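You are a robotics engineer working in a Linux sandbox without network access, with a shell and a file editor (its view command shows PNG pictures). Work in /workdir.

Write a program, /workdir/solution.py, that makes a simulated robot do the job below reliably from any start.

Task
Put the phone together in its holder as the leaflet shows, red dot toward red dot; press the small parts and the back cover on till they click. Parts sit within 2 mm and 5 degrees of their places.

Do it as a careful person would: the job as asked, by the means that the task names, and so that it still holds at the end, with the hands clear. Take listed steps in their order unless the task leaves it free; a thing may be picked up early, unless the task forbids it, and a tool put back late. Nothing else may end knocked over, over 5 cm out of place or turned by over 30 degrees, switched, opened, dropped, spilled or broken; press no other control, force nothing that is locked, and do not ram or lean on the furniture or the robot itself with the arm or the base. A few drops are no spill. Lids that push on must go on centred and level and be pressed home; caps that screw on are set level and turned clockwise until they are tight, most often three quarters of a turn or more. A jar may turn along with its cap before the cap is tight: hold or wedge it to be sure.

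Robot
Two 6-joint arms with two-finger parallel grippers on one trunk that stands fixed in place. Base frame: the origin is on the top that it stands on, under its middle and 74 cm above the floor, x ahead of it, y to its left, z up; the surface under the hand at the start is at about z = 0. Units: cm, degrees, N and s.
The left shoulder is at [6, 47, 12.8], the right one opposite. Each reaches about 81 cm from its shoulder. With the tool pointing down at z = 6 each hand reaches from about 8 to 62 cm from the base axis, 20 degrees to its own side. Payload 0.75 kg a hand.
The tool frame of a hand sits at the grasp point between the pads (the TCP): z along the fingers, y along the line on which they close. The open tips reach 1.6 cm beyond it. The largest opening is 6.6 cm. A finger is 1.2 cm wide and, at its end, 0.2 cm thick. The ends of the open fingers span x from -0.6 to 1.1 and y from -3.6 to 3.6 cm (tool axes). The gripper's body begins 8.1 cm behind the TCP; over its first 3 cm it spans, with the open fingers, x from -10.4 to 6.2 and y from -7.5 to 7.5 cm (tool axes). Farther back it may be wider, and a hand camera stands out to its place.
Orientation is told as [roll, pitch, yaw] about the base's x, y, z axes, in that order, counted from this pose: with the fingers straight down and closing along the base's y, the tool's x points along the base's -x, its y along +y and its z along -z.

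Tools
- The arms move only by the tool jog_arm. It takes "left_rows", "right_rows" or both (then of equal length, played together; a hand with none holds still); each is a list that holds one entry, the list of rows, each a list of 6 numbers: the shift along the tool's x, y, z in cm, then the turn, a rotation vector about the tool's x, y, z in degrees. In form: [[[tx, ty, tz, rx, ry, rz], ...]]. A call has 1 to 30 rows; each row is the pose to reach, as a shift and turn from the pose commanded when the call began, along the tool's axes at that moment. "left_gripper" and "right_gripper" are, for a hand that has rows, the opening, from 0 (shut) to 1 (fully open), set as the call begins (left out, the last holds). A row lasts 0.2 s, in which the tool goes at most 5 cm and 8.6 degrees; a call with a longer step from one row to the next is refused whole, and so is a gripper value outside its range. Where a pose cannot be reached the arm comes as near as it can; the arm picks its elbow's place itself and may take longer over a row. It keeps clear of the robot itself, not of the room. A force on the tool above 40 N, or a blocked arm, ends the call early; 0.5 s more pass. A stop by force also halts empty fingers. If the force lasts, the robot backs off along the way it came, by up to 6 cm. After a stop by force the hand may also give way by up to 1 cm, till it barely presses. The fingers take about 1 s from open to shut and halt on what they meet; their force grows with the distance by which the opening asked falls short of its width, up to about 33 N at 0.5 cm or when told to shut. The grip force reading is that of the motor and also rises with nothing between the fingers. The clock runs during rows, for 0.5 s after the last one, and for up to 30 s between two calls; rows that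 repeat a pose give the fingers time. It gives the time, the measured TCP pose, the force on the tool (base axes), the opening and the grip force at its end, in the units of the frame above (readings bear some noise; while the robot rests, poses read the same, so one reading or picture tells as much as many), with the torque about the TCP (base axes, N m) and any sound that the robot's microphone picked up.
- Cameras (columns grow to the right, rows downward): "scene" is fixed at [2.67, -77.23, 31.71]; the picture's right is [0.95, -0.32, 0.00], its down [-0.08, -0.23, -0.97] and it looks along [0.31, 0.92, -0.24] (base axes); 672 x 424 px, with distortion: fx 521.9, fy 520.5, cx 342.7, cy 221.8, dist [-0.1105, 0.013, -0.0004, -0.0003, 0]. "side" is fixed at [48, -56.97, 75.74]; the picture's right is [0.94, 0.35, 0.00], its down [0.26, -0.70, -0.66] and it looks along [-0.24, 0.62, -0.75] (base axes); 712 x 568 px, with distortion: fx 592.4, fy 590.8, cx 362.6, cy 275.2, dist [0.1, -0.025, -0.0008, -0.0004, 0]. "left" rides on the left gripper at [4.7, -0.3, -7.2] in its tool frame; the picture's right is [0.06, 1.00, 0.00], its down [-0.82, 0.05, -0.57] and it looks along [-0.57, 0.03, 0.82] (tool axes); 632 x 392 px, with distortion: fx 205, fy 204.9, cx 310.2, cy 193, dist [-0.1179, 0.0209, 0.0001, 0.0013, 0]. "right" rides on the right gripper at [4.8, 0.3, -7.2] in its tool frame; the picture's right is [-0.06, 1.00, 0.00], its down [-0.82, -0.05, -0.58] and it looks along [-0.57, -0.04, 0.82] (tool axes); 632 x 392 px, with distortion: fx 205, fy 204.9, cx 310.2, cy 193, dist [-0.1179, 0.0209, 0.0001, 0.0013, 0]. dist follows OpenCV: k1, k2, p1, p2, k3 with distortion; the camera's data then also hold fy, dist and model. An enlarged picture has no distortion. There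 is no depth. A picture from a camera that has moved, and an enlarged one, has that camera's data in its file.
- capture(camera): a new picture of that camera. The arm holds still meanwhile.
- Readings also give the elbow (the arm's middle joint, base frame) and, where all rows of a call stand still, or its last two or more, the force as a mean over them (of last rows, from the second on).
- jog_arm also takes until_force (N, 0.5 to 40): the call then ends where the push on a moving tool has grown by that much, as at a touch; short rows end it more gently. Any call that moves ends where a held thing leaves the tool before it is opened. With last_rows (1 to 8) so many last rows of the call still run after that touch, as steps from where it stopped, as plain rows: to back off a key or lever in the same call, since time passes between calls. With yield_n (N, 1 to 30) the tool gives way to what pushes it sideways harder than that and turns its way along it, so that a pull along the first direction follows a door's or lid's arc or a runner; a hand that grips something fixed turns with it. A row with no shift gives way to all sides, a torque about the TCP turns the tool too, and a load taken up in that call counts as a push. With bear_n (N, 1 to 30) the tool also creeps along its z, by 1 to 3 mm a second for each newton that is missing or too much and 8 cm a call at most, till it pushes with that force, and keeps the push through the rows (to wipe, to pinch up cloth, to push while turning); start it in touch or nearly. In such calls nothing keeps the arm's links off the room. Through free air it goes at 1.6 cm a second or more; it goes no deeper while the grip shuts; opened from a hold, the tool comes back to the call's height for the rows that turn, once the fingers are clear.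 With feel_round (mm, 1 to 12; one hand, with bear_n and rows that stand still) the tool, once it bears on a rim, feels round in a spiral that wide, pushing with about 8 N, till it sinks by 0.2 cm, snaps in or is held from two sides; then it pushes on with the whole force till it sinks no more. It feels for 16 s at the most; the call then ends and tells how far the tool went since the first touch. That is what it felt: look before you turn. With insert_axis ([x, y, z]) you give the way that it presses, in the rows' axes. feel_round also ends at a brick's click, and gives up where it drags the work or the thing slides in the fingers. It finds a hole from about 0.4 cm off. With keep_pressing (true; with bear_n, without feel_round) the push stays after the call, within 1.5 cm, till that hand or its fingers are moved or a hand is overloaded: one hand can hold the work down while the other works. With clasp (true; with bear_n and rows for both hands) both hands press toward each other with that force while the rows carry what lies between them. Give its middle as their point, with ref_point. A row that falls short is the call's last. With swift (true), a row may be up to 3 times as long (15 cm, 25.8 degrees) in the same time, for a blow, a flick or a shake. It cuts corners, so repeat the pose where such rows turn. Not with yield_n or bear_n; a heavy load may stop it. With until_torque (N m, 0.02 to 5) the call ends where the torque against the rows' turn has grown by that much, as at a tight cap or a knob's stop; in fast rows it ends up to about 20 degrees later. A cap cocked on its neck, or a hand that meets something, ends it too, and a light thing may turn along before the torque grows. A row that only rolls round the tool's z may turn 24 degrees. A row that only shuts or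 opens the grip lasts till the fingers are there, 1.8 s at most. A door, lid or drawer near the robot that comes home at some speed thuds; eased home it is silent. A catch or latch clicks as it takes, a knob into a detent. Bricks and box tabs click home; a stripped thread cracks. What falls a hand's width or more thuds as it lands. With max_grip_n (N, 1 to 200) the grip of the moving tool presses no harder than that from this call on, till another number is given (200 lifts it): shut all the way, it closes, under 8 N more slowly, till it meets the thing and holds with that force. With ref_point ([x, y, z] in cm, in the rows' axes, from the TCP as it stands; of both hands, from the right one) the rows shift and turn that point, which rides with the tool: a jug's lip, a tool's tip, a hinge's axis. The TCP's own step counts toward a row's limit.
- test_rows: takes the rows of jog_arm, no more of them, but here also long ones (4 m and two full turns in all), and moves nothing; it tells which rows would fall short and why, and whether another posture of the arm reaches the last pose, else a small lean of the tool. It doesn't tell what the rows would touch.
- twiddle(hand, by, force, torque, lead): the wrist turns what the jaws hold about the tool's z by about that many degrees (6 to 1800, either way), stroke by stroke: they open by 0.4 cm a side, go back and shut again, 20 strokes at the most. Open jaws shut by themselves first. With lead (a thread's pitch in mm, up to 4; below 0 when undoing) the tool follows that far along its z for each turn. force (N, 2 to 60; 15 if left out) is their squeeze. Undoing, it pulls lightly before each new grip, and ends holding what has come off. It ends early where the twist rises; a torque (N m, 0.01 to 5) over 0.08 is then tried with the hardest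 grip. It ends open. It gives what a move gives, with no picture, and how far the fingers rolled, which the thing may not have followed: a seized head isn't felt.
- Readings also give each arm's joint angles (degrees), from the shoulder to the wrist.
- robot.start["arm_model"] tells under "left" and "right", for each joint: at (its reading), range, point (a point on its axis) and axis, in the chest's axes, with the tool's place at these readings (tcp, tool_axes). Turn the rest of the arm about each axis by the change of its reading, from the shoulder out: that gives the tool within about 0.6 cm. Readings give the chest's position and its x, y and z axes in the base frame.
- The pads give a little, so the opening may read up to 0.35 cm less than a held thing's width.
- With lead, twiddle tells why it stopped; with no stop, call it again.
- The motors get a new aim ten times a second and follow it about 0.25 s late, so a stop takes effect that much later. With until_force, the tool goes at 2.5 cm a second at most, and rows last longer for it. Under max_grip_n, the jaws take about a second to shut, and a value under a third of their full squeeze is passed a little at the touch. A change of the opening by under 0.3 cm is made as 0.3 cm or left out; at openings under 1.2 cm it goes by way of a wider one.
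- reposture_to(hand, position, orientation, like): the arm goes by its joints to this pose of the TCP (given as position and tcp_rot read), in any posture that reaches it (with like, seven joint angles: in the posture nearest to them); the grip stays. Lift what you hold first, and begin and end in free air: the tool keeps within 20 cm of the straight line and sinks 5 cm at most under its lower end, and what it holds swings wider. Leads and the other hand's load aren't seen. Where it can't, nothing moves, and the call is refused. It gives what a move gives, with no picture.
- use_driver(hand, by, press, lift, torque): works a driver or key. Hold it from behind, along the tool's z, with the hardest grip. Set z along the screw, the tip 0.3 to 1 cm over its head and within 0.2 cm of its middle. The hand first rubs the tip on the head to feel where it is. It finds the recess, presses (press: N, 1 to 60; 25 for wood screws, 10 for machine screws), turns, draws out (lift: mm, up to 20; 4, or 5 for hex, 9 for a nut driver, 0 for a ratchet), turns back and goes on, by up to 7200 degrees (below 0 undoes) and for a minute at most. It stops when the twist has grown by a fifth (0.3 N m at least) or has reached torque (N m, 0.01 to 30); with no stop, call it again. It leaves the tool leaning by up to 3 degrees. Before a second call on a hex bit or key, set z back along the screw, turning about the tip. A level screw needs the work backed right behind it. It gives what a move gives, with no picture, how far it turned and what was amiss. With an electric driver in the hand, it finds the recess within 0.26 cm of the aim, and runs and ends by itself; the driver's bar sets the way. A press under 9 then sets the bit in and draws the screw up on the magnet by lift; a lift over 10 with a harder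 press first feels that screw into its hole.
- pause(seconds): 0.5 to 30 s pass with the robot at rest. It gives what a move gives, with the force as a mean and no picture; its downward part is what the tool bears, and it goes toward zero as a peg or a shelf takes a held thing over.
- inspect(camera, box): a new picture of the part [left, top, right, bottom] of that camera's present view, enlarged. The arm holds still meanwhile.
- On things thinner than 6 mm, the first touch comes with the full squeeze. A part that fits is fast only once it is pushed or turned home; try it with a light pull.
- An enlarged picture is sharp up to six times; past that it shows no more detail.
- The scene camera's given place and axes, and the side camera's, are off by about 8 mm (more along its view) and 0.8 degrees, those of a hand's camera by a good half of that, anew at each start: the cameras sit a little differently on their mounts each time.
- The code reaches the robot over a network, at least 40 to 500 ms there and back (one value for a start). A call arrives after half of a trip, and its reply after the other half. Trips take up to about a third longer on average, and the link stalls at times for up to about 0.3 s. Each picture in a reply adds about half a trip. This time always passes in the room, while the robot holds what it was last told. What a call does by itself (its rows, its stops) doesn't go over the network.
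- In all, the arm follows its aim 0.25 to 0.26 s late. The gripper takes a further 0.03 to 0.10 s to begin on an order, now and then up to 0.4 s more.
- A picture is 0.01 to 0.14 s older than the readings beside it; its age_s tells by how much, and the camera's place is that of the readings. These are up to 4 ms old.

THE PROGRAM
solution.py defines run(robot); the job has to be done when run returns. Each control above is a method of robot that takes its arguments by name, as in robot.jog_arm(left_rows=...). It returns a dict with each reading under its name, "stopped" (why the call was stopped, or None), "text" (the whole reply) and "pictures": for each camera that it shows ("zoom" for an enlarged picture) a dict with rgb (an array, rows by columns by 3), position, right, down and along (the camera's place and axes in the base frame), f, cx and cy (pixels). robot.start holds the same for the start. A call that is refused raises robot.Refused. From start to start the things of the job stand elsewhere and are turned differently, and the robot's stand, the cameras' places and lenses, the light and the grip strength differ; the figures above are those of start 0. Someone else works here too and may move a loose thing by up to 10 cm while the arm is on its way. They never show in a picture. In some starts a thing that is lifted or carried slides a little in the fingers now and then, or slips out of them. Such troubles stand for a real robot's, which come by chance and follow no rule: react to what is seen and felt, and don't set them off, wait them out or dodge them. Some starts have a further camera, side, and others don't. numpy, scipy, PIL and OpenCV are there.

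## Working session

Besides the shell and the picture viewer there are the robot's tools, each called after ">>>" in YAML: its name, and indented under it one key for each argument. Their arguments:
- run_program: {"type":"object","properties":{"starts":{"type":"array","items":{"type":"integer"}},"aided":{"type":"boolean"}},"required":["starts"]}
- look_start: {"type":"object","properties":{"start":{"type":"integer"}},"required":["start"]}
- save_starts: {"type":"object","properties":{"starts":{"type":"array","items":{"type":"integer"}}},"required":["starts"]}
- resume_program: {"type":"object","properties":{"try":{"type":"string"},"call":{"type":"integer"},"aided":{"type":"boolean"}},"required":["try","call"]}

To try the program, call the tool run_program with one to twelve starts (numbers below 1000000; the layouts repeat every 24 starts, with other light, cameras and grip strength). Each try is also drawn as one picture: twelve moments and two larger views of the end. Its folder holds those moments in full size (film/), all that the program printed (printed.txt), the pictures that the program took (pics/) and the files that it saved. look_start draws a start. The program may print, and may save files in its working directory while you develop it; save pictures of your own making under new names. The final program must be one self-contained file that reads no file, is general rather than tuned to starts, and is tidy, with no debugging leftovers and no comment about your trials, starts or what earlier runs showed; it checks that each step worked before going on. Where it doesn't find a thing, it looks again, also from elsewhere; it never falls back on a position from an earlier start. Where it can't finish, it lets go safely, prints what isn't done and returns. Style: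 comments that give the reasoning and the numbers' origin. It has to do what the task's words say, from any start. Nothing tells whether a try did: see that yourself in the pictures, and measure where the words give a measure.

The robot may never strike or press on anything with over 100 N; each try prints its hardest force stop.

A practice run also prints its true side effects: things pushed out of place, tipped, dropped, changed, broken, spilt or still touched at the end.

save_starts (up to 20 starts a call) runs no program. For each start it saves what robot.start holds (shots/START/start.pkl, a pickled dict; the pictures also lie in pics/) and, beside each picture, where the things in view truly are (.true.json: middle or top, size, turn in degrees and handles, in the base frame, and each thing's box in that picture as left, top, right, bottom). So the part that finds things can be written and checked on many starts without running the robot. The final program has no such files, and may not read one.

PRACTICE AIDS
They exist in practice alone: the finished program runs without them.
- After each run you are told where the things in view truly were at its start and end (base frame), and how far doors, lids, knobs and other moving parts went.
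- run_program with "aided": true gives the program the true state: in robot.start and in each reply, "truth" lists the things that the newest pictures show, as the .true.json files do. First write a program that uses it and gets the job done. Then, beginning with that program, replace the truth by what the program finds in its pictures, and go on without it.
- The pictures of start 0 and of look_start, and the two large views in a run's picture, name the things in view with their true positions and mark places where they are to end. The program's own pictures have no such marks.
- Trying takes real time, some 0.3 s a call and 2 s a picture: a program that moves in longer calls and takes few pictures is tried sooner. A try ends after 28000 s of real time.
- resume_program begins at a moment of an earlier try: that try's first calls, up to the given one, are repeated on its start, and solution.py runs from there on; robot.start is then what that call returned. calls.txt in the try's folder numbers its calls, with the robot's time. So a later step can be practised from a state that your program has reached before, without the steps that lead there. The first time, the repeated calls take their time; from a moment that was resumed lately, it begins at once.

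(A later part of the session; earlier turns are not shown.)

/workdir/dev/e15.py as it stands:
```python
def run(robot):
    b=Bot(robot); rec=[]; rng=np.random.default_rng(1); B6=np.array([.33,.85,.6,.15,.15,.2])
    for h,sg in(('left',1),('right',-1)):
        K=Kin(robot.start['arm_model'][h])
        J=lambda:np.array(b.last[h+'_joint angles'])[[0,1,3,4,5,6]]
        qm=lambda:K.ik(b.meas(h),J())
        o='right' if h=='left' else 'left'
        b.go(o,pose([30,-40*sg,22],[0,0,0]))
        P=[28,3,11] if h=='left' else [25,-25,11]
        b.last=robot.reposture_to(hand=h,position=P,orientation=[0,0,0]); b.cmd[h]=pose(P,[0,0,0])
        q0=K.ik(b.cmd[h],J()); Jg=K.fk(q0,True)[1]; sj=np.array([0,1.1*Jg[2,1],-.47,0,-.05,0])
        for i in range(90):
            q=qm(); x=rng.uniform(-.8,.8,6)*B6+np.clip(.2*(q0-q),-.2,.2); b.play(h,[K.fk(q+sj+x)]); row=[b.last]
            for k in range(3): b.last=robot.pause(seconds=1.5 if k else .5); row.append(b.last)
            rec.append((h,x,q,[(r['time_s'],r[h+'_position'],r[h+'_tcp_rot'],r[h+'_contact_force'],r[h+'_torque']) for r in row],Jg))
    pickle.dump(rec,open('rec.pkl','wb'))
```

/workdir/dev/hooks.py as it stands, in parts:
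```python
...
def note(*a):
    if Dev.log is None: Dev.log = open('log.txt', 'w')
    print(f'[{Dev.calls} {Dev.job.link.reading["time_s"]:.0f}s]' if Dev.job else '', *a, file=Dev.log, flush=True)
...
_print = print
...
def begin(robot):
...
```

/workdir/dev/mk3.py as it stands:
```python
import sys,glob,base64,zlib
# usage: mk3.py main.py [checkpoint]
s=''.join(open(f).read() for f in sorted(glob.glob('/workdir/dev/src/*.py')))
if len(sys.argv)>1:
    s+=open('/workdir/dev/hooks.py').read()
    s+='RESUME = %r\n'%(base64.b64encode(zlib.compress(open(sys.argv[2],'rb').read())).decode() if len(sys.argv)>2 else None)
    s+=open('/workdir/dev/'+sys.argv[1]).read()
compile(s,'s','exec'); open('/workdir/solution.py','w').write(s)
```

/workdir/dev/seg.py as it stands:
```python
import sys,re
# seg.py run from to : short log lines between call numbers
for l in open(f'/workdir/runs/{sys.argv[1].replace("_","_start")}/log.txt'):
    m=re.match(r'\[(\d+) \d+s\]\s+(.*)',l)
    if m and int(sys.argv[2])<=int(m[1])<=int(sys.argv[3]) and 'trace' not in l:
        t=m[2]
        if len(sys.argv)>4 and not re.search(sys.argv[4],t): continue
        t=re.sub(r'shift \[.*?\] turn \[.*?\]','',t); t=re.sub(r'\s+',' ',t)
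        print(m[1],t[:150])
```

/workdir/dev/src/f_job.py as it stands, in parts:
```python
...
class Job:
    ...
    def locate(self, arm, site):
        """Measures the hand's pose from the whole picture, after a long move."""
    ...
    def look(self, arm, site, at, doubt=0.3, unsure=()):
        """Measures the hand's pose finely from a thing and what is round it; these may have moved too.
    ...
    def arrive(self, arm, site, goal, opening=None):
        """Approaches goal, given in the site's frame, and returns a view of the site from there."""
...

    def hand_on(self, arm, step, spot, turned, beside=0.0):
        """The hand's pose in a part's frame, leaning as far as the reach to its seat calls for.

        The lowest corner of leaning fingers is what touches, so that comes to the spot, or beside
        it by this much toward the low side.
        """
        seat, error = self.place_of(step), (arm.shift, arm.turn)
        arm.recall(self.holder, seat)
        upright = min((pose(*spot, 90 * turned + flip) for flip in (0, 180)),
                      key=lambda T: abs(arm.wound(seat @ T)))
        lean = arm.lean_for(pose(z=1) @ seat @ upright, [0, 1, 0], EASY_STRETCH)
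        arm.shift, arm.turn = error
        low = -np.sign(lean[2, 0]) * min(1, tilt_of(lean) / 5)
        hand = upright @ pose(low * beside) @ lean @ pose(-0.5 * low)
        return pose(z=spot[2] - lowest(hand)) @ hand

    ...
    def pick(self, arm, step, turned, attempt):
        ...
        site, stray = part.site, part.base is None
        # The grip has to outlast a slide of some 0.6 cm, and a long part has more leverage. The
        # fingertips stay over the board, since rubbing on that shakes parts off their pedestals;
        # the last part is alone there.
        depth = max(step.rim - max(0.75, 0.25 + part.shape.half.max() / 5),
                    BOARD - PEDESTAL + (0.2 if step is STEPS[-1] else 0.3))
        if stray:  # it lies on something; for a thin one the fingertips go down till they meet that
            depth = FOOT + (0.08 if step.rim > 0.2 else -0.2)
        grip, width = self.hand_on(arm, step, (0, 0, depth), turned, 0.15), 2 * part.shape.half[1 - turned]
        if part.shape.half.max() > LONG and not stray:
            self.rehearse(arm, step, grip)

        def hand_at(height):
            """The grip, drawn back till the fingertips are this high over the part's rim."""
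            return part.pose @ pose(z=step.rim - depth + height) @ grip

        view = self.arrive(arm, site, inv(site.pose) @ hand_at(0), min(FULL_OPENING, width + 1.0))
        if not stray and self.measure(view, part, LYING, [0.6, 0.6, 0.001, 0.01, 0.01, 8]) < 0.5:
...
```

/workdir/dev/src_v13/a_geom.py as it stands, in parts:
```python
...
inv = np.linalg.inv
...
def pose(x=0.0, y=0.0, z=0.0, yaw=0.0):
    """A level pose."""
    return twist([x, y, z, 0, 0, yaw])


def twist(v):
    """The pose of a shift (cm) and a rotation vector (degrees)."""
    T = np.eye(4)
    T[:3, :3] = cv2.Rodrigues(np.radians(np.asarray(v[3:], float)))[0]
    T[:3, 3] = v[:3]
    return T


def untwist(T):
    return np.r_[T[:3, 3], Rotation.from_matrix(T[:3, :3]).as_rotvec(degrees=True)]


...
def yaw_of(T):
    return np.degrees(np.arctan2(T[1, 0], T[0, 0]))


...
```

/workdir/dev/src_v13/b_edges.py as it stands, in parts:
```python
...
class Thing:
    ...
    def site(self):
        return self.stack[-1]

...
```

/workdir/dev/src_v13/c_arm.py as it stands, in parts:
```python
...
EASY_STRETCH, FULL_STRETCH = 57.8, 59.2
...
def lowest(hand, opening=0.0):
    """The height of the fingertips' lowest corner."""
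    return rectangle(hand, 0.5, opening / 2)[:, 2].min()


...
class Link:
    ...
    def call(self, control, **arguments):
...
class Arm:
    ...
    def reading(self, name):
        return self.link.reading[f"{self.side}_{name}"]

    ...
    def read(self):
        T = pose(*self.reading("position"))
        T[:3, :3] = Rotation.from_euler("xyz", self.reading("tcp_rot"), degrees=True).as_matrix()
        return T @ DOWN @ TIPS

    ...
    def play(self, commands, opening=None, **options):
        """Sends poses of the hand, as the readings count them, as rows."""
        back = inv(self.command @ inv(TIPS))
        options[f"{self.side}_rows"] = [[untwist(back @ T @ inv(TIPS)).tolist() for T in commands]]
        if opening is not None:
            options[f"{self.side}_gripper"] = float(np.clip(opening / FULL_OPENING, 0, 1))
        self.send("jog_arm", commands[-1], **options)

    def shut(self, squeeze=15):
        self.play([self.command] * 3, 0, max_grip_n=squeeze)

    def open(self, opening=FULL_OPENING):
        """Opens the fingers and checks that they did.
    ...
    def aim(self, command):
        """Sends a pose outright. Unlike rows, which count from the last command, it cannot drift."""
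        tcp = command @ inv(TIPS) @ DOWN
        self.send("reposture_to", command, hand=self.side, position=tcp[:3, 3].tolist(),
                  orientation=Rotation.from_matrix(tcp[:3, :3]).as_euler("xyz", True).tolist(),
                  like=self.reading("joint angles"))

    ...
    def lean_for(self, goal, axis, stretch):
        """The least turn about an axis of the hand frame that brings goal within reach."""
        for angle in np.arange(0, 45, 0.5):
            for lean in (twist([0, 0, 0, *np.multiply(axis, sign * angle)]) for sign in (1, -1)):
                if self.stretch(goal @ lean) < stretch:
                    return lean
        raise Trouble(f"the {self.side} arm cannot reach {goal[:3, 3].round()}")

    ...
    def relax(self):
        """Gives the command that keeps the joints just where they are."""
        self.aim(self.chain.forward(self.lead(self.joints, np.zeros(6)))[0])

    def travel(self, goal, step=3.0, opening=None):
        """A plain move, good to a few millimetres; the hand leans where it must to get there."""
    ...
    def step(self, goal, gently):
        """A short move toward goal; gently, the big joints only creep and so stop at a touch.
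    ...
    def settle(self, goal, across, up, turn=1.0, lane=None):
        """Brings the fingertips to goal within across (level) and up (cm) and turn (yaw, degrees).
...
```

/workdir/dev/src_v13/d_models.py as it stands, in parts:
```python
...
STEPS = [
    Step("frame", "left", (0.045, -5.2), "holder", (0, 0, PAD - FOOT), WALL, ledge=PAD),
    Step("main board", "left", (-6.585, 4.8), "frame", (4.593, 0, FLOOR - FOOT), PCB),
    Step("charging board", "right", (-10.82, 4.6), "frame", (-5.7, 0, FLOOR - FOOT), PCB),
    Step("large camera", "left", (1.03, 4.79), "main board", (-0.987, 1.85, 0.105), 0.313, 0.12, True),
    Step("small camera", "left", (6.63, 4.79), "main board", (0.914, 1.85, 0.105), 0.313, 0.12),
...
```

```bash
cd /workdir/dev; cat > r2.py <<'E'
def run(robot):
    job=begin(robot); step=STEPS[9]; arm=job.arms['right']; part=job.things[step.name]; site=part.site
    res={}
    def gr(lean,z):
        g=job.hand_on(arm,step,(0,0,0),False,0.15); g=pose(yaw=yaw_of(g))@twist([0,0,0,0,lean,0])
        return pose(z=z-lowest(g))@g
    at=lambda z,lean=0,y=0: part.pose@pose(0,y,0)@gr(lean,z)
    job.arrive(arm,site,inv(site.pose)@at(0),2.0); arm.travel(at(1.3),1.5); job.look(arm,site,part)
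    now=lambda: '%.2f/%.0f'%(arm.reading('opening'),arm.reading('gripper_force'))
    rest=lambda t=.5: (job.link.call('pause',seconds=t),now())[1]
    last=0
    for i in range(NT):
        v=VARS[(i//4)%len(VARS)]; lean,z,N=v
        if lean!=last: arm.travel(at(.5,last),1); arm.travel(at(.8,lean),1); job.look(arm,site,part,.3); last=lean
        arm.settle(at(.5,lean),.1,.15); part.play=[.15,.15,.01,.5,.5,2]; job.look(arm,site,part,.2)
        if part.share<.6: _print('lost'); break
        o=untwist(inv(pose(5.2,2.2,1.4))@part.local); part.home=part.local
        y=-.5*o[1]
        arm.settle(at(-.2,lean),.12,.15); arm.settle(at(z,lean,y),.1,.06); arm.relax()
        a=(inv(part.pose)@arm.pose)[:3,3]; out=[]
        arm.shut(N); out+=[now(),rest(3.0),'|']
        op=arm.reading('opening'); b=(inv(part.pose)@arm.pose)[:3,3]
        note('TRIAL %2d %s z %.2f %.2f y %5.2f %5.2f  strip y %5.2f'%(i,v,a[2],b[2],a[1],b[1],o[1]),*out,'<<<'*(op<.875))
        res.setdefault(v,[]).append(now())
        if op<.76: break
        arm.open(2.0)
    for v in res: _print(v,*res[v])
NT=96
VARS=[(15,-.75,7),(0,-.7,3),(-15,-.75,7),(0,-.7,12)]
E
python3 mk3.py r2.py ../runs/110_start71/cp_820.pkl
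```

```text
(no output)
```

>>> resume_program:
  try: "110_start71"
  call: 820

```text
start 71: the program ran to its end; ended at 2255 s after 884 calls; force stops 0; side effects: sp rest right is still touched; sp flex is still touched; picture: runs/116_start71/film.png
truly, at the start (base frame, cm): phone frame middle [24.8, 21.9, 1.8], turned -82.0 degrees; main board middle [33.8, 29.8, 1.5], turned -82.0 degrees; charging board middle [37.8, -13.4, 1.6], turned -84.0 degrees; phone battery middle [29.7, -33.8, 1.6], turned -84.0 degrees; large camera middle [34.8, 22.2, 1.6], turned -82.0 degrees; small camera middle [35.5, 16.7, 1.6], turned -82.0 degrees; loudspeaker middle [36.0, -19.0, 1.6], turned -84.0 degrees; vibration motor middle [40.7, -18.5, 1.6], turned -84.0 degrees; board shield middle [41.9, -29.1, 1.4], turned -84.0 degrees; connector strip middle [37.1, -29.6, 1.3], turned -84.0 degrees; back cover middle [28.2, -20.1, 1.5], turned -84.0 degrees; blue parts board middle [34.3, -24.7, 0.7], turned -84.0 degrees; blue parts board middle [29.9, 22.6, 0.7], turned -82.0 degrees; leaflet middle [60.1, -2.6, 13.3], turned -82.0 degrees
truly, at the end (base frame, cm): phone frame middle [28.9, -1.5, 2.4], turned -90.0 degrees; main board middle [28.8, -6.2, 2.4], turned -90.0 degrees; charging board middle [28.8, 4.1, 2.4], turned -90.0 degrees; phone battery middle [28.9, -0.5, 2.5], turned -90.0 degrees; large camera middle [30.7, -5.2, 2.6], turned -90.0 degrees; small camera middle [30.7, -7.1, 2.6], turned -88.0 degrees; loudspeaker middle [27.4, 4.0, 2.5], turned -90.0 degrees; vibration motor middle [30.4, 4.0, 2.5], turned -90.0 degrees; board shield middle [27.2, -5.8, 2.5], turned -90.0 degrees; connector strip middle [38.0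, -29.1, 1.6], turned -81.0 degrees; back cover middle [28.8, -20.1, 1.5], turned -82.0 degrees; blue parts board middle [35.1, -24.5, 0.7], turned -82.0 degrees; blue parts board middle [29.9, 22.6, 0.7], turned -82.0 degrees; leaflet middle [60.1, -2.6, 13.3], turned -82.0 degrees
(15, -0.75, 7) 0.92/14 0.92/16 0.92/16 0.92/9 0.92/16 0.89/8 0.95/7 0.92/7 0.92/15 0.92/16 0.89/9 0.92/7 0.92/17 0.95/7 0.86/18 0.89/17
(0, -0.7, 3) 0.92/17 0.92/16 0.92/16 0.97/5 0.95/4 0.92/14 0.95/4 0.92/14 0.92/16 0.92/16 0.95/4 0.97/2 0.89/17 0.92/17 0.95/4 0.92/13
(-15, -0.75, 7) 0.92/12 0.89/13 0.92/12 0.92/15 0.92/16 0.92/16 0.92/16 0.92/15 0.92/17 0.95/9 0.92/14 0.92/15 0.92/8 0.92/16 0.92/15 0.92/15
(0, -0.7, 12) 0.92/13 0.89/20 0.95/10 0.92/18 0.92/19 0.86/21 0.89/11 0.92/11 0.89/20 0.86/20 0.92/12 0.89/20 0.89/20 0.73/24
```

```bash
cd /workdir/dev; python3 seg.py 116_71 820 3000 TRIAL | grep -e '<<<' -e ', 12)'; sed -i 's/^VARS=.*/VARS=[(0,-.4,12),(0,-.55,12),(-15,-.75,12)]/' r2.py; python3 mk3.py r2.py ../runs/110_start71/cp_820.pkl
```

```text
1015 TRIAL 12 (0, -0.7, 12) z -0.67 -0.64 y 0.02 0.02 strip y 0.05 0.92/13 0.92/13 | 
1026 TRIAL 13 (0, -0.7, 12) z -0.68 -0.66 y 0.06 0.03 strip y 0.06 0.89/20 0.89/20 | 
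1038 TRIAL 14 (0, -0.7, 12) z -0.70 -0.68 y 0.03 0.00 strip y 0.04 0.95/10 0.95/10 | 
1050 TRIAL 15 (0, -0.7, 12) z -0.63 -0.63 y 0.08 0.04 strip y 0.06 0.92/19 0.92/18 | 
1240 TRIAL 28 (0, -0.7, 12) z -0.56 -0.56 y 0.07 0.04 strip y 0.07 0.92/19 0.92/19 | 
1254 TRIAL 29 (0, -0.7, 12) z -0.68 -0.66 y -0.00 -0.00 strip y 0.06 0.86/21 0.86/21 | <<<
1267 TRIAL 30 (0, -0.7, 12) z -0.70 -0.69 y -0.05 0.03 strip y 0.05 0.89/11 0.89/11 | 
1279 TRIAL 31 (0, -0.7, 12) z -0.69 -0.70 y -0.03 0.09 strip y 0.05 0.92/11 0.92/11 | 
1460 TRIAL 44 (0, -0.7, 12) z -0.67 -0.65 y -0.04 0.01 strip y 0.07 0.89/20 0.89/20 | 
1472 TRIAL 45 (0, -0.7, 12) z -0.67 -0.64 y -0.10 -0.02 strip y 0.08 0.86/19 0.86/20 | <<<
1486 TRIAL 46 (0, -0.7, 12) z -0.66 -0.65 y 0.01 0.05 strip y 0.04 0.92/12 0.92/12 | 
1500 TRIAL 47 (0, -0.7, 12) z -0.70 -0.70 y 0.04 0.03 strip y 0.07 0.89/20 0.89/20 | 
1540 TRIAL 50 (15, -0.75, 7) z -0.64 -0.61 y -0.04 -0.07 strip y 0.15 0.86/18 0.86/18 | <<<
1686 TRIAL 60 (0, -0.7, 12) z -0.66 -0.62 y 0.01 -0.03 strip y 0.02 0.89/19 0.89/20 | 
1704 TRIAL 61 (0, -0.7, 12) z -0.65 -0.63 y 0.02 0.07 strip y 0.00 0.73/25 0.73/24 | <<<
```

>>> resume_program:
  try: "110_start71"
  call: 820

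```text
start 71: the program ran to its end; ended at 1503 s after 284 calls; force stops 0; side effects: sp rest right is still touched; sp flex is still touched; picture: runs/117_start71/film.png
truly, at the start (base frame, cm): phone frame middle [24.8, 21.9, 1.8], turned -82.0 degrees; main board middle [33.8, 29.8, 1.5], turned -82.0 degrees; charging board middle [37.8, -13.4, 1.6], turned -84.0 degrees; phone battery middle [29.7, -33.8, 1.6], turned -84.0 degrees; large camera middle [34.8, 22.2, 1.6], turned -82.0 degrees; small camera middle [35.5, 16.7, 1.6], turned -82.0 degrees; loudspeaker middle [36.0, -19.0, 1.6], turned -84.0 degrees; vibration motor middle [40.7, -18.5, 1.6], turned -84.0 degrees; board shield middle [41.9, -29.1, 1.4], turned -84.0 degrees; connector strip middle [37.1, -29.6, 1.3], turned -84.0 degrees; back cover middle [28.2, -20.1, 1.5], turned -84.0 degrees; blue parts board middle [34.3, -24.7, 0.7], turned -84.0 degrees; blue parts board middle [29.9, 22.6, 0.7], turned -82.0 degrees; leaflet middle [60.1, -2.6, 13.3], turned -82.0 degrees
truly, at the end (base frame, cm): phone frame middle [28.9, -1.5, 2.4], turned -90.0 degrees; main board middle [28.8, -6.2, 2.4], turned -90.0 degrees; charging board middle [28.8, 4.1, 2.4], turned -90.0 degrees; phone battery middle [28.9, -0.5, 2.5], turned -90.0 degrees; large camera middle [30.7, -5.2, 2.6], turned -90.0 degrees; small camera middle [30.7, -7.1, 2.6], turned -88.0 degrees; loudspeaker middle [27.4, 4.0, 2.5], turned -90.0 degrees; vibration motor middle [30.4, 4.0, 2.5], turned -90.0 degrees; board shield middle [27.2, -5.8, 2.5], turned -90.0 degrees; connector strip middle [37.2, -29.4, 1.6], turned -84.0 degrees; back cover middle [28.3, -20.1, 1.5], turned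 -83.0 degrees; blue parts board middle [34.5, -24.6, 0.7], turned -83.0 degrees; blue parts board middle [29.9, 22.6, 0.7], turned -82.0 degrees; leaflet middle [60.1, -2.6, 13.3], turned -82.0 degrees
(0, -0.4, 12) 0.92/14 0.89/20 0.89/20 0.92/10 0.92/10 0.86/21 0.92/10 0.92/10
(0, -0.55, 12) 0.89/21 0.86/21 0.89/11 0.86/20 0.86/19 0.92/10 0.89/20 0.73/18
(-15, -0.75, 12) 0.92/19 0.86/22 0.92/12 0.89/20
```

```bash
cd /workdir/dev; sed -i 's/^VARS=.*/VARS=[(0,-.7,1),(0,-.7,2.5),(0,-.7,4)]/' r2.py; python3 mk3.py r2.py ../runs/110_start71/cp_820.pkl
```

```text
(no output)
```

>>> resume_program:
  try: "110_start71"
  call: 820

```text
start 71: the program ran to its end; ended at 1762 s after 484 calls; force stops 0; side effects: none; picture: runs/118_start71/film.png
truly, at the start (base frame, cm): phone frame middle [24.8, 21.9, 1.8], turned -82.0 degrees; main board middle [33.8, 29.8, 1.5], turned -82.0 degrees; charging board middle [37.8, -13.4, 1.6], turned -84.0 degrees; phone battery middle [29.7, -33.8, 1.6], turned -84.0 degrees; large camera middle [34.8, 22.2, 1.6], turned -82.0 degrees; small camera middle [35.5, 16.7, 1.6], turned -82.0 degrees; loudspeaker middle [36.0, -19.0, 1.6], turned -84.0 degrees; vibration motor middle [40.7, -18.5, 1.6], turned -84.0 degrees; board shield middle [41.9, -29.1, 1.4], turned -84.0 degrees; connector strip middle [37.1, -29.6, 1.3], turned -84.0 degrees; back cover middle [28.2, -20.1, 1.5], turned -84.0 degrees; blue parts board middle [34.3, -24.7, 0.7], turned -84.0 degrees; blue parts board middle [29.9, 22.6, 0.7], turned -82.0 degrees; leaflet middle [60.1, -2.6, 13.3], turned -82.0 degrees
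truly, at the end (base frame, cm): phone frame middle [28.9, -1.5, 2.4], turned -90.0 degrees; main board middle [28.8, -6.2, 2.4], turned -90.0 degrees; charging board middle [28.8, 4.1, 2.4], turned -90.0 degrees; phone battery middle [28.9, -0.5, 2.5], turned -90.0 degrees; large camera middle [30.7, -5.2, 2.6], turned -90.0 degrees; small camera middle [30.7, -7.1, 2.6], turned -88.0 degrees; loudspeaker middle [27.4, 4.0, 2.5], turned -90.0 degrees; vibration motor middle [30.4, 4.0, 2.5], turned -90.0 degrees; board shield middle [27.2, -5.8, 2.5], turned -90.0 degrees; connector strip middle [37.5, -29.5, 1.0], turned -83.0 degrees; back cover middle [28.7, -20.1, 1.5], turned -83.0 degrees; blue parts board middle [35.0, -24.6, 0.7], turned -83.0 degrees; blue parts board middle [29.9, 22.6, 0.7], turned -82.0 degrees; leaflet middle [60.1, -2.6, 13.3], turned -82.0 degrees
lost
(0, -0.7, 1) 0.92/16 0.97/3 0.97/1 1.00/1 0.92/16 0.92/16 0.92/16 0.89/14 0.81/12 0.95/4 0.97/2 1.00/2
(0, -0.7, 2.5) 0.92/16 0.92/16 0.92/15 0.92/15 0.92/16 0.92/16 0.92/16 0.92/16 0.92/16 0.92/16 0.97/4 0.89/18
(0, -0.7, 4) 0.92/16 0.92/16 0.92/15 0.92/16 0.97/3 0.89/17 0.92/17 0.92/6 0.86/17 0.92/18 0.78/12 0.76/12
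```

```bash
cd /workdir/dev; python3 - <<'E'
s=open('r2.py').read()
s=s.replace("arm.shut(N); out+=[now(),rest(3.0),'|']","""for k in range(3):
            arm.play([arm.command]*3,N,max_grip_n=200); out+=[now(),rest(1.0),'|']
            if arm.reading('opening')<1.06: break
        arm.shut(7); out+=[now(),rest(1.0)]""")
s=s[:s.index('VARS=[')]+'VARS=[(0,-.7,.86),(0,-.7,.92)]\n'
open('r2.py','w').write(s)
E
python3 mk3.py r2.py ../runs/110_start71/cp_820.pkl
```

```text
(no output)
```

>>> resume_program:
  try: "110_start71"
  call: 820

```text
start 71: the program ran to its end; ended at 1282 s after 115 calls; force stops 0; side effects: sp rest right is still touched; sp flex is still touched; picture: runs/119_start71/film.png
truly, at the start (base frame, cm): phone frame middle [24.8, 21.9, 1.8], turned -82.0 degrees; main board middle [33.8, 29.8, 1.5], turned -82.0 degrees; charging board middle [37.8, -13.4, 1.6], turned -84.0 degrees; phone battery middle [29.7, -33.8, 1.6], turned -84.0 degrees; large camera middle [34.8, 22.2, 1.6], turned -82.0 degrees; small camera middle [35.5, 16.7, 1.6], turned -82.0 degrees; loudspeaker middle [36.0, -19.0, 1.6], turned -84.0 degrees; vibration motor middle [40.7, -18.5, 1.6], turned -84.0 degrees; board shield middle [41.9, -29.1, 1.4], turned -84.0 degrees; connector strip middle [37.1, -29.6, 1.3], turned -84.0 degrees; back cover middle [28.2, -20.1, 1.5], turned -84.0 degrees; blue parts board middle [34.3, -24.7, 0.7], turned -84.0 degrees; blue parts board middle [29.9, 22.6, 0.7], turned -82.0 degrees; leaflet middle [60.1, -2.6, 13.3], turned -82.0 degrees
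truly, at the end (base frame, cm): phone frame middle [28.9, -1.5, 2.4], turned -90.0 degrees; main board middle [28.8, -6.2, 2.4], turned -90.0 degrees; charging board middle [28.8, 4.1, 2.4], turned -90.0 degrees; phone battery middle [28.9, -0.5, 2.5], turned -90.0 degrees; large camera middle [30.7, -5.2, 2.6], turned -90.0 degrees; small camera middle [30.7, -7.1, 2.6], turned -88.0 degrees; loudspeaker middle [27.4, 4.0, 2.5], turned -90.0 degrees; vibration motor middle [30.4, 4.0, 2.5], turned -90.0 degrees; board shield middle [27.2, -5.8, 2.5], turned -90.0 degrees; connector strip middle [37.2, -29.5, 2.1], turned -84.0 degrees; back cover middle [28.2, -20.1, 1.5], turned -84.0 degrees; blue parts board middle [34.4, -24.6, 0.7], turned -84.0 degrees; blue parts board middle [29.9, 22.6, 0.7], turned -82.0 degrees; leaflet middle [60.1, -2.6, 13.3], turned -82.0 degrees
(0, -0.7, 0.86) 0.86/19 0.92/18 0.97/5 0.95/9
(0, -0.7, 0.92) 0.92/18 0.92/17 0.73/21
```

```bash
cd /workdir/dev; python3 seg.py 119_71 820 3000 TRIAL; ls ../runs/119_start71/film
```

```text
843 TRIAL 0 (0, -0.7, 0.86) z -0.73 -0.67 y 0.02 0.09 strip y -0.02 0.95/3 0.95/4 | 0.86/19 0.86/19 <<<
858 TRIAL 1 (0, -0.7, 0.86) z -0.68 -0.67 y 0.07 0.07 strip y 0.00 0.92/18 0.92/18 | 0.92/18 0.92/18 
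874 TRIAL 2 (0, -0.7, 0.86) z -0.68 -0.66 y 0.03 0.02 strip y 0.04 0.97/5 0.97/5 | 0.97/4 0.97/5 
890 TRIAL 3 (0, -0.7, 0.86) z -0.68 -0.69 y 0.02 0.03 strip y 0.06 0.89/34 0.89/33 | 0.95/8 0.95/9 
906 TRIAL 4 (0, -0.7, 0.92) z -0.69 -0.67 y -0.00 -0.01 strip y 0.03 0.97/4 0.97/4 | 0.92/19 0.92/18 
922 TRIAL 5 (0, -0.7, 0.92) z -0.69 -0.67 y -0.02 -0.05 strip y 0.04 1.00/0 1.00/0 | 0.92/17 0.92/17 
935 TRIAL 6 (0, -0.7, 0.92) z -0.75 -0.75 y -0.02 0.03 strip y 0.03 0.86/1 0.84/1 | 0.73/21 0.73/21 <<<
00_1152s.png
01_1152s.png
02_1214s.png
03_1214s.png
04_1214s.png
05_1214s.png
06_1279s.png
07_1279s.png
08_1279s.png
09_1279s.png
10_1282s.png
11_1282s.png
```

```bash
cd /workdir/dev; python3 - <<'E'
s=open('r2.py').read()
a=s.index("for k in range(3):"); b=s.index("arm.shut(7)")
s=s[:a]+s[b:]
s=s[:s.index('VARS=[')]+'VARS=[(-15,-.75,7),(-25,-.8,7),(15,-.75,7),(25,-.8,7)]\n'
s=s.replace("(i//4)","(i//6)")
open('r2.py','w').write(s)
E
python3 mk3.py r2.py ../runs/110_start71/cp_820.pkl
```

```text
(no output)
```

>>> resume_program:
  try: "110_start71"
  call: 820

```text
start 71: the program crashed; ended at 1349 s after 176 calls; force stops 0; side effects: none; picture: runs/120_start71/film.png
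truly, at the start (base frame, cm): phone frame middle [24.8, 21.9, 1.8], turned -82.0 degrees; main board middle [33.8, 29.8, 1.5], turned -82.0 degrees; charging board middle [37.8, -13.4, 1.6], turned -84.0 degrees; phone battery middle [29.7, -33.8, 1.6], turned -84.0 degrees; large camera middle [34.8, 22.2, 1.6], turned -82.0 degrees; small camera middle [35.5, 16.7, 1.6], turned -82.0 degrees; loudspeaker middle [36.0, -19.0, 1.6], turned -84.0 degrees; vibration motor middle [40.7, -18.5, 1.6], turned -84.0 degrees; board shield middle [41.9, -29.1, 1.4], turned -84.0 degrees; connector strip middle [37.1, -29.6, 1.3], turned -84.0 degrees; back cover middle [28.2, -20.1, 1.5], turned -84.0 degrees; blue parts board middle [34.3, -24.7, 0.7], turned -84.0 degrees; blue parts board middle [29.9, 22.6, 0.7], turned -82.0 degrees; leaflet middle [60.1, -2.6, 13.3], turned -82.0 degrees
truly, at the end (base frame, cm): phone frame middle [28.9, -1.5, 2.4], turned -90.0 degrees; main board middle [28.8, -6.2, 2.4], turned -90.0 degrees; charging board middle [28.8, 4.1, 2.4], turned -90.0 degrees; phone battery middle [28.9, -0.5, 2.5], turned -90.0 degrees; large camera middle [30.7, -5.2, 2.6], turned -90.0 degrees; small camera middle [30.7, -7.1, 2.6], turned -88.0 degrees; loudspeaker middle [27.4, 4.0, 2.5], turned -90.0 degrees; vibration motor middle [30.4, 4.0, 2.5], turned -90.0 degrees; board shield middle [27.2, -5.8, 2.5], turned -90.0 degrees; connector strip middle [37.3, -29.3, 1.3], turned -81.0 degrees; back cover middle [28.3, -20.1, 1.5], turned -83.0 degrees; blue parts board middle [34.5, -24.6, 0.7], turned -83.0 degrees; blue parts board middle [29.9, 22.6, 0.7], turned -82.0 degrees; leaflet middle [60.1, -2.6, 13.3], turned -82.0 degrees
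Traceback (most recent call last):
  File "solution.py", line 1519, in run
    if lean!=last: arm.travel(at(.5,last),1); arm.travel(at(.8,lean),1); job.look(arm,site,part,.3); last=lean
                                                                         ~~~~~~~~^^^^^^^^^^^^^^^^^^
  File "solution.py", line 1438, in g
    c = Dev.calls; r = f(self, *a, **k); after(self, r, Dev.calls - c, *a, **k); return r
                       ~^^^^^^^^^^^^^^^
  File "solution.py", line 996, in look
    raise Trouble(f"the {arm.side} hand lost sight of the {site.name}")
<run_path>.Trouble: the right hand lost sight of the right
```

```bash
cd /workdir/dev; python3 seg.py 120_71 820 3000 TRIAL | cut -c1-120; python3 - <<'E'
s=open('r2.py').read()
s=s.replace("arm.travel(at(.5,last),1); arm.travel(at(.8,lean),1); job.look(arm,site,part,.3); last=lean","arm.travel(at(3,last),1); arm.travel(at(3,lean),1); arm.aim(arm.command); job.locate(arm,site); arm.travel(at(1.3,lean),1); job.look(arm,site,part,.3); last=lean")
s=s[:s.index('VARS=[')]+'VARS=[(-15,-.75,7),(-25,-.8,7)]\n'
s=s.replace("(i//6)","(i//12)")
open('r2.py','w').write(s)
E
python3 mk3.py r2.py ../runs/110_start71/cp_820.pkl
```

```text
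843 TRIAL 0 (-15, -0.75, 7) z -0.62 -0.59 y 0.02 0.01 strip y -0.03 0.89/21 0.89/20 
856 TRIAL 1 (-15, -0.75, 7) z -0.62 -0.62 y 0.07 0.07 strip y -0.03 0.92/10 0.92/10 
867 TRIAL 2 (-15, -0.75, 7) z -0.66 -0.65 y 0.07 0.01 strip y 0.03 0.92/9 0.92/9 
882 TRIAL 3 (-15, -0.75, 7) z -0.66 -0.65 y -0.01 -0.03 strip y 0.02 0.92/16 0.92/16 
895 TRIAL 4 (-15, -0.75, 7) z -0.75 -0.71 y 0.01 0.05 strip y 0.01 0.92/9 0.92/9 
912 TRIAL 5 (-15, -0.75, 7) z -0.65 -0.65 y 0.01 -0.03 strip y -0.01 0.92/16 0.92/16 
926 TRIAL 6 (-25, -0.8, 7) z -0.65 -0.63 y 0.09 0.06 strip y -0.07 0.92/15 0.92/16 
939 TRIAL 7 (-25, -0.8, 7) z -0.62 -0.60 y 0.04 0.02 strip y -0.03 0.95/7 0.95/7 
952 TRIAL 8 (-25, -0.8, 7) z -0.61 -0.60 y 0.01 -0.01 strip y -0.02 0.92/19 0.92/18 
965 TRIAL 9 (-25, -0.8, 7) z -0.55 -0.59 y 0.03 -0.03 strip y -0.04 0.92/16 0.92/16 
977 TRIAL 10 (-25, -0.8, 7) z -0.63 -0.63 y 0.08 0.09 strip y -0.05 0.89/13 0.89/13 
991 TRIAL 11 (-25, -0.8, 7) z -0.52 -0.53 y 0.10 0.04 strip y -0.06 0.95/8 0.95/8 
```

>>> resume_program:
  try: "110_start71"
  call: 820

```text
start 71: the program ran to its end; ended at 2106 s after 869 calls; force stops 0; side effects: none; picture: runs/121_start71/film.png
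truly, at the start (base frame, cm): phone frame middle [24.8, 21.9, 1.8], turned -82.0 degrees; main board middle [33.8, 29.8, 1.5], turned -82.0 degrees; charging board middle [37.8, -13.4, 1.6], turned -84.0 degrees; phone battery middle [29.7, -33.8, 1.6], turned -84.0 degrees; large camera middle [34.8, 22.2, 1.6], turned -82.0 degrees; small camera middle [35.5, 16.7, 1.6], turned -82.0 degrees; loudspeaker middle [36.0, -19.0, 1.6], turned -84.0 degrees; vibration motor middle [40.7, -18.5, 1.6], turned -84.0 degrees; board shield middle [41.9, -29.1, 1.4], turned -84.0 degrees; connector strip middle [37.1, -29.6, 1.3], turned -84.0 degrees; back cover middle [28.2, -20.1, 1.5], turned -84.0 degrees; blue parts board middle [34.3, -24.7, 0.7], turned -84.0 degrees; blue parts board middle [29.9, 22.6, 0.7], turned -82.0 degrees; leaflet middle [60.1, -2.6, 13.3], turned -82.0 degrees
truly, at the end (base frame, cm): phone frame middle [28.9, -1.5, 2.4], turned -90.0 degrees; main board middle [28.8, -6.2, 2.4], turned -90.0 degrees; charging board middle [28.8, 4.1, 2.4], turned -90.0 degrees; phone battery middle [28.9, -0.5, 2.5], turned -90.0 degrees; large camera middle [30.7, -5.2, 2.6], turned -90.0 degrees; small camera middle [30.7, -7.1, 2.6], turned -88.0 degrees; loudspeaker middle [27.4, 4.0, 2.5], turned -90.0 degrees; vibration motor middle [30.4, 4.0, 2.5], turned -90.0 degrees; board shield middle [27.2, -5.8, 2.5], turned -90.0 degrees; connector strip middle [38.4, -28.7, 1.0], turned -82.0 degrees; back cover middle [28.9, -20.1, 1.5], turned -82.0 degrees; blue parts board middle [35.1, -24.5, 0.7], turned -82.0 degrees; blue parts board middle [29.9, 22.6, 0.7], turned -82.0 degrees; leaflet middle [60.1, -2.6, 13.3], turned -82.0 degrees
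lost
(-15, -0.75, 7) 0.86/18 0.92/12 0.89/7 0.92/16 0.89/8 0.92/17 0.92/16 0.92/10 0.92/9 0.92/16 0.92/16 0.92/16 0.92/14 0.92/15 0.95/7 0.92/18 0.92/16 0.95/7 0.92/18 0.92/16 0.95/9 0.95/9 0.92/14 0.92/8 0.92/14 0.95/9 0.92/14 0.92/16 0.92/16 0.95/7 0.92/18 0.92/16 0.92/16 0.92/16 0.92/16 0.76/11
(-25, -0.8, 7) 0.92/9 0.92/16 0.95/8 0.95/8 0.95/6 0.92/12 0.95/9 0.92/15 0.95/10 0.92/14 0.89/12 0.95/7 0.92/16 0.92/16 0.92/15 0.95/7 0.92/18 0.95/8 0.92/12 0.95/9 0.95/8 0.95/7 0.92/12 0.95/9
```

```bash
cd /workdir/dev; python3 seg.py 121_71 820 3000 TRIAL | tail -4| cut -c1-120; python3 seg.py 118_71 820 3000 TRIAL | tail -14 | cut -c1-120;  python3 seg.py 121_71 1660 3000 'look|settle' | cut -c1-200
```

```text
1636 TRIAL 56 (-15, -0.75, 7) z -0.62 -0.60 y -0.00 0.03 strip y -0.02 0.92/17 0.92/16 
1650 TRIAL 57 (-15, -0.75, 7) z -0.58 -0.60 y -0.00 0.07 strip y 0.02 0.92/16 0.92/16 
1663 TRIAL 58 (-15, -0.75, 7) z -0.69 -0.70 y 0.09 -0.09 strip y 0.01 0.92/17 0.92/16 
1675 TRIAL 59 (-15, -0.75, 7) z -0.69 -0.64 y 0.02 0.05 strip y -0.07 0.76/11 0.76/11 <<<
1129 TRIAL 22 (0, -0.7, 4) z -0.79 -0.77 y 0.01 0.08 strip y -0.00 0.92/17 0.92/17 | 
1141 TRIAL 23 (0, -0.7, 4) z -0.77 -0.73 y -0.05 0.02 strip y 0.06 0.92/6 0.92/6 | 
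1154 TRIAL 24 (0, -0.7, 1) z -0.73 -0.73 y -0.07 -0.06 strip y 0.04 0.81/11 0.81/12 | <<<
1167 TRIAL 25 (0, -0.7, 1) z -0.74 -0.72 y 0.10 0.21 strip y -0.19 0.95/3 0.95/4 | 
1177 TRIAL 26 (0, -0.7, 1) z -0.70 -0.68 y 0.05 0.14 strip y -0.02 0.97/2 0.97/2 | 
1191 TRIAL 27 (0, -0.7, 1) z -0.70 -0.68 y -0.02 0.07 strip y 0.10 1.00/2 1.00/2 | 
1204 TRIAL 28 (0, -0.7, 2.5) z -0.68 -0.66 y -0.06 -0.01 strip y 0.09 0.92/17 0.92/16 | 
1218 TRIAL 29 (0, -0.7, 2.5) z -0.70 -0.72 y -0.02 -0.02 strip y 0.08 0.92/16 0.92/16 | 
1230 TRIAL 30 (0, -0.7, 2.5) z -0.67 -0.65 y -0.05 0.04 strip y 0.08 0.97/4 0.97/4 | 
1244 TRIAL 31 (0, -0.7, 2.5) z -0.72 -0.69 y 0.11 0.03 strip y 0.04 0.89/17 0.89/18 | 
1260 TRIAL 32 (0, -0.7, 4) z -0.71 -0.69 y -0.06 -0.03 strip y 0.06 0.86/16 0.86/17 | <<<
1272 TRIAL 33 (0, -0.7, 4) z -0.69 -0.67 y 0.13 0.01 strip y 0.02 0.92/18 0.92/18 | 
1287 TRIAL 34 (0, -0.7, 4) z -0.76 -0.73 y 0.03 0.08 strip y 0.03 0.81/12 0.78/12 | <<<
1299 TRIAL 35 (0, -0.7, 4) z -0.72 -0.71 y 0.11 0.13 strip y -0.06 0.76/13 0.76/12 | <<<
1660 settle True 2 calls [0.1 0.06] {} z 0.78 miss [ 0.06 -0.01 -0.05] [-0.1 0.1 -0.1] F [-0.7, -0.2, 1.2]
1665 settle True 1 calls [0.1 0.15] {} z 2.03 miss [-0.07 -0.03 -0.05] [-0. 0. 0.1] F [-0.6, 0.5, -3.1]
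1667 look right right 71 share 1.00 z 1.99 | conn 1.00 [-1 -8 -1]
1669 settle True 2 calls [0.12 0.15] {} z 1.33 miss [-0.09 -0.08 -0. ] [0.2 0.2 0.2] F [-1.2, 0.0, -1.5]
1672 settle True 3 calls [0.1 0.06] {} z 0.78 miss [0.05 0.01 0.01] [-0.1 -0. 0.2] F [-0.5, -0.2, 1.4]
1684 look right right 73 share 0.50 z 2.77 | conn 0.46 [ 2 3 -1]
1687 settle True 3 calls [0.1 0.15] {} z 2.11 miss [-0.03 -0.07 -0.1 ] [0. 0.3 0.1] F [-1.3, -0.5, 0.0]
1689 look right right 74 share 0.44 z 1.99 | conn 0.41 [ 4 2 -2]
```

```bash
cd /workdir/dev; grep -H 'checkpoint.*pick connector' ../runs/110_start*/log.txt | cut -c1-120; python3 - <<'E'
s=open('r2.py').read()
s=s[:s.index('VARS=[')]+'VARS=[(-25,-.8,7)]\n'
s=s.replace("last=0\n","last=0\n")
open('r2.py','w').write(s)
E
```

```text
../runs/110_start67/log.txt:[839 1138s] == checkpoint 839 pick connector strip cpu 12
../runs/110_start68/log.txt:[724 952s] == checkpoint 724 pick connector strip cpu 10
../runs/110_start69/log.txt:[737 1003s] == checkpoint 737 pick connector strip cpu 11
../runs/110_start70/log.txt:[779 1045s] == checkpoint 779 pick connector strip cpu 11
../runs/110_start71/log.txt:[820 1152s] == checkpoint 820 pick connector strip cpu 12
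../runs/110_start71/log.txt:[842 1180s] == checkpoint 842 pick connector strip cpu 12
../runs/110_start72/log.txt:[843 1004s] == checkpoint 843 pick connector strip cpu 10
../runs/110_start73/log.txt:[935 1267s] == checkpoint 935 pick connector strip cpu 12
../runs/110_start74/log.txt:[874 1228s] == checkpoint 874 pick connector strip cpu 11
../runs/110_start75/log.txt:[952 1298s] == checkpoint 952 pick connector strip cpu 12
../runs/110_start76/log.txt:[909 1134s] == checkpoint 909 pick connector strip cpu 11
../runs/110_start77/log.txt:[932 1216s] == checkpoint 932 pick connector strip cpu 11
../runs/110_start78/log.txt:[810 1092s] == checkpoint 810 pick connector strip cpu 12
```

```bash
cd /workdir/dev; python3 mk3.py r2.py ../runs/110_start68/cp_724.pkl
```

```text
(no output)
```

>>> resume_program:
  try: "110_start68"
  call: 724

```text
start 68: the program ran to its end; ended at 2575 s after 1513 calls; force stops 0; side effects: none; picture: runs/122_start68/film.png
truly, at the start (base frame, cm): phone frame middle [20.5, 24.5, 1.8], turned -96.0 degrees; main board middle [31.2, 29.9, 1.5], turned -96.0 degrees; charging board middle [38.2, -16.2, 1.6], turned -100.0 degrees; phone battery middle [24.7, -33.5, 1.6], turned -100.0 degrees; large camera middle [30.3, 22.3, 1.6], turned -96.0 degrees; small camera middle [29.7, 16.8, 1.6], turned -96.0 degrees; loudspeaker middle [34.9, -21.1, 1.6], turned -100.0 degrees; vibration motor middle [39.6, -21.9, 1.6], turned -100.0 degrees; board shield middle [37.7, -32.4, 1.4], turned -100.0 degrees; connector strip middle [33.0, -31.5, 1.3], turned -100.0 degrees; back cover middle [27.1, -19.9, 1.5], turned -100.0 degrees; blue parts board middle [31.7, -26.0, 0.7], turned -100.0 degrees; leaflet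 middle [59.0, -3.3, 13.3], turned -89.0 degrees; blue parts board middle [25.7, 23.9, 0.7], turned -96.0 degrees
truly, at the end (base frame, cm): phone frame middle [28.9, -1.5, 2.4], turned -90.0 degrees; main board middle [28.8, -6.2, 2.4], turned -90.0 degrees; charging board middle [28.8, 4.1, 2.4], turned -90.0 degrees; phone battery middle [28.9, -0.4, 2.5], turned -90.0 degrees; large camera middle [30.7, -5.2, 2.6], turned -91.0 degrees; small camera middle [30.7, -7.1, 2.6], turned -90.0 degrees; loudspeaker middle [27.4, 4.0, 2.5], turned -90.0 degrees; vibration motor middle [30.4, 4.0, 2.5], turned -90.0 degrees; board shield middle [27.2, -5.8, 2.5], turned -90.0 degrees; connector strip middle [34.1, -31.4, 1.3], turned -89.0 degrees; back cover middle [27.6, -20.5, 1.5], turned -97.0 degrees; blue parts board middle [32.5, -26.3, 0.7], turned -97.0 degrees; blue parts board middle [25.6, 23.9, 0.7], turned -97.0 degrees; leaflet middle [59.0, -3.3, 13.3], turned -89.0 degrees
(-25, -0.8, 7) 0.90/12 0.88/17 0.91/18 0.95/7 0.91/18 0.92/7 0.91/16 0.95/7 0.90/12 0.88/16 0.91/7 0.91/9 0.94/10 0.97/6 0.91/18 0.94/10 0.94/8 0.92/14 0.95/8 0.90/12 0.88/16 0.92/12 0.91/8 0.95/7 0.92/13 0.95/8 0.92/13 0.91/9 0.95/7 0.92/13 0.92/6 0.94/9 0.92/14 0.94/10 0.94/8 0.92/14 0.92/16 0.92/15 0.95/7 0.91/18 0.88/14 0.92/11 0.94/9 0.95/8 0.97/12 0.94/12 0.92/15 0.92/15 0.92/17 0.95/8 0.94/7 0.92/8 0.94/15 0.95/9 0.94/13 0.94/15 0.92/15 0.94/9 0.92/15 0.92/15 0.92/15 0.92/16 0.94/9 0.94/8 0.94/8 0.95/15 0.94/14 0.94/14 0.95/9 0.97/8 0.95/14 0.94/18 0.95/8 0.94/8 0.95/9 0.95/7 0.92/19 0.97/9 0.94/19 0.94/15 0.97/8 0.94/13 0.94/15 0.94/16 0.94/15 0.92/15 0.94/16 0.94/15 0.97/9 0.92/19 0.97/7 0.94/19 0.94/16 0.94/14 0.95/14 0.95/14
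```

```bash
cd /workdir/dev; python3 - <<'E'
import re
p='src/f_job.py'; s=open(p).read()
s=s.replace('''    def hand_on(self, arm, step, spot, turned, beside=0.0):
        """The hand's pose in a part's frame, leaning as far as the reach to its seat calls for.
''','''    def hand_on(self, arm, step, spot, turned, beside=0.0, least=0.0):
        """The hand's pose in a part's frame, leaning back by least or as the reach to its seat calls for.
''')
s=s.replace('''        lean = arm.lean_for(pose(z=1) @ seat @ upright, [0, 1, 0], EASY_STRETCH)
''','''        lean = twist([0, 0, 0, 0, -least, 0])
        lean = lean @ arm.lean_for(pose(z=1) @ seat @ upright @ lean, [0, 1, 0], EASY_STRETCH)
''')
s=s.replace('''        grip, width = self.hand_on(arm, step, (0, 0, depth), turned, 0.15), 2 * part.shape.half[1 - turned]
''','''        # A part under a millimetre thick may roll over between upright fingers; aslant it stays level.
        slant = 25 if step.rim < 0.05 and not stray else 0
        grip = self.hand_on(arm, step, (0, 0, depth), turned, 0.15, slant)
        width = 2 * part.shape.half[1 - turned]
''')
open(p,'w').write(s)
E
diff src/f_job.py src_v13/f_job.py; python3 mk3.py r1.py; cat chk.py
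```

```text
231,232c231,232
<     def hand_on(self, arm, step, spot, turned, beside=0.0, least=0.0):
<         """The hand's pose in a part's frame, leaning back by least or as the reach to its seat calls for.
---
>     def hand_on(self, arm, step, spot, turned, beside=0.0):
>         """The hand's pose in a part's frame, leaning as far as the reach to its seat calls for.
241,242c241
<         lean = twist([0, 0, 0, 0, -least, 0])
<         lean = lean @ arm.lean_for(pose(z=1) @ seat @ upright @ lean, [0, 1, 0], EASY_STRETCH)
---
>         lean = arm.lean_for(pose(z=1) @ seat @ upright, [0, 1, 0], EASY_STRETCH)
266,269c265
<         # A part under a millimetre thick may roll over between upright fingers; aslant it stays level.
<         slant = 25 if step.rim < 0.05 and not stray else 0
<         grip = self.hand_on(arm, step, (0, 0, depth), turned, 0.15, slant)
<         width = 2 * part.shape.half[1 - turned]
---
>         grip, width = self.hand_on(arm, step, (0, 0, depth), turned, 0.15), 2 * part.shape.half[1 - turned]
import sys,glob,re
for f in sorted(glob.glob(f'/workdir/runs/{sys.argv[1]}_start*/log.txt'),key=lambda f:int(re.search(r'start(\d+)',f)[1])):
    t=open(f).read(); rep=[l for l in t.split('\n') if 'REPLY' in l or 'REFUSED' in l]
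    other=[l[:170] for l in rep if 'snap' not in l]
    print(f.split('/')[-2],'snaps',sum('snap' in l for l in rep),'drags',t.count('   drag'),'pushes',t.count('   push'),'searches',len(re.findall(r'checkpoint \d+ search',t)),'settleFalse',t.count('settle False'),'locFalse',len(re.findall(r'locate (?:right|left) (?:\w+ )+False',t)))
    for l in other[:6]: print('     ',l)
```

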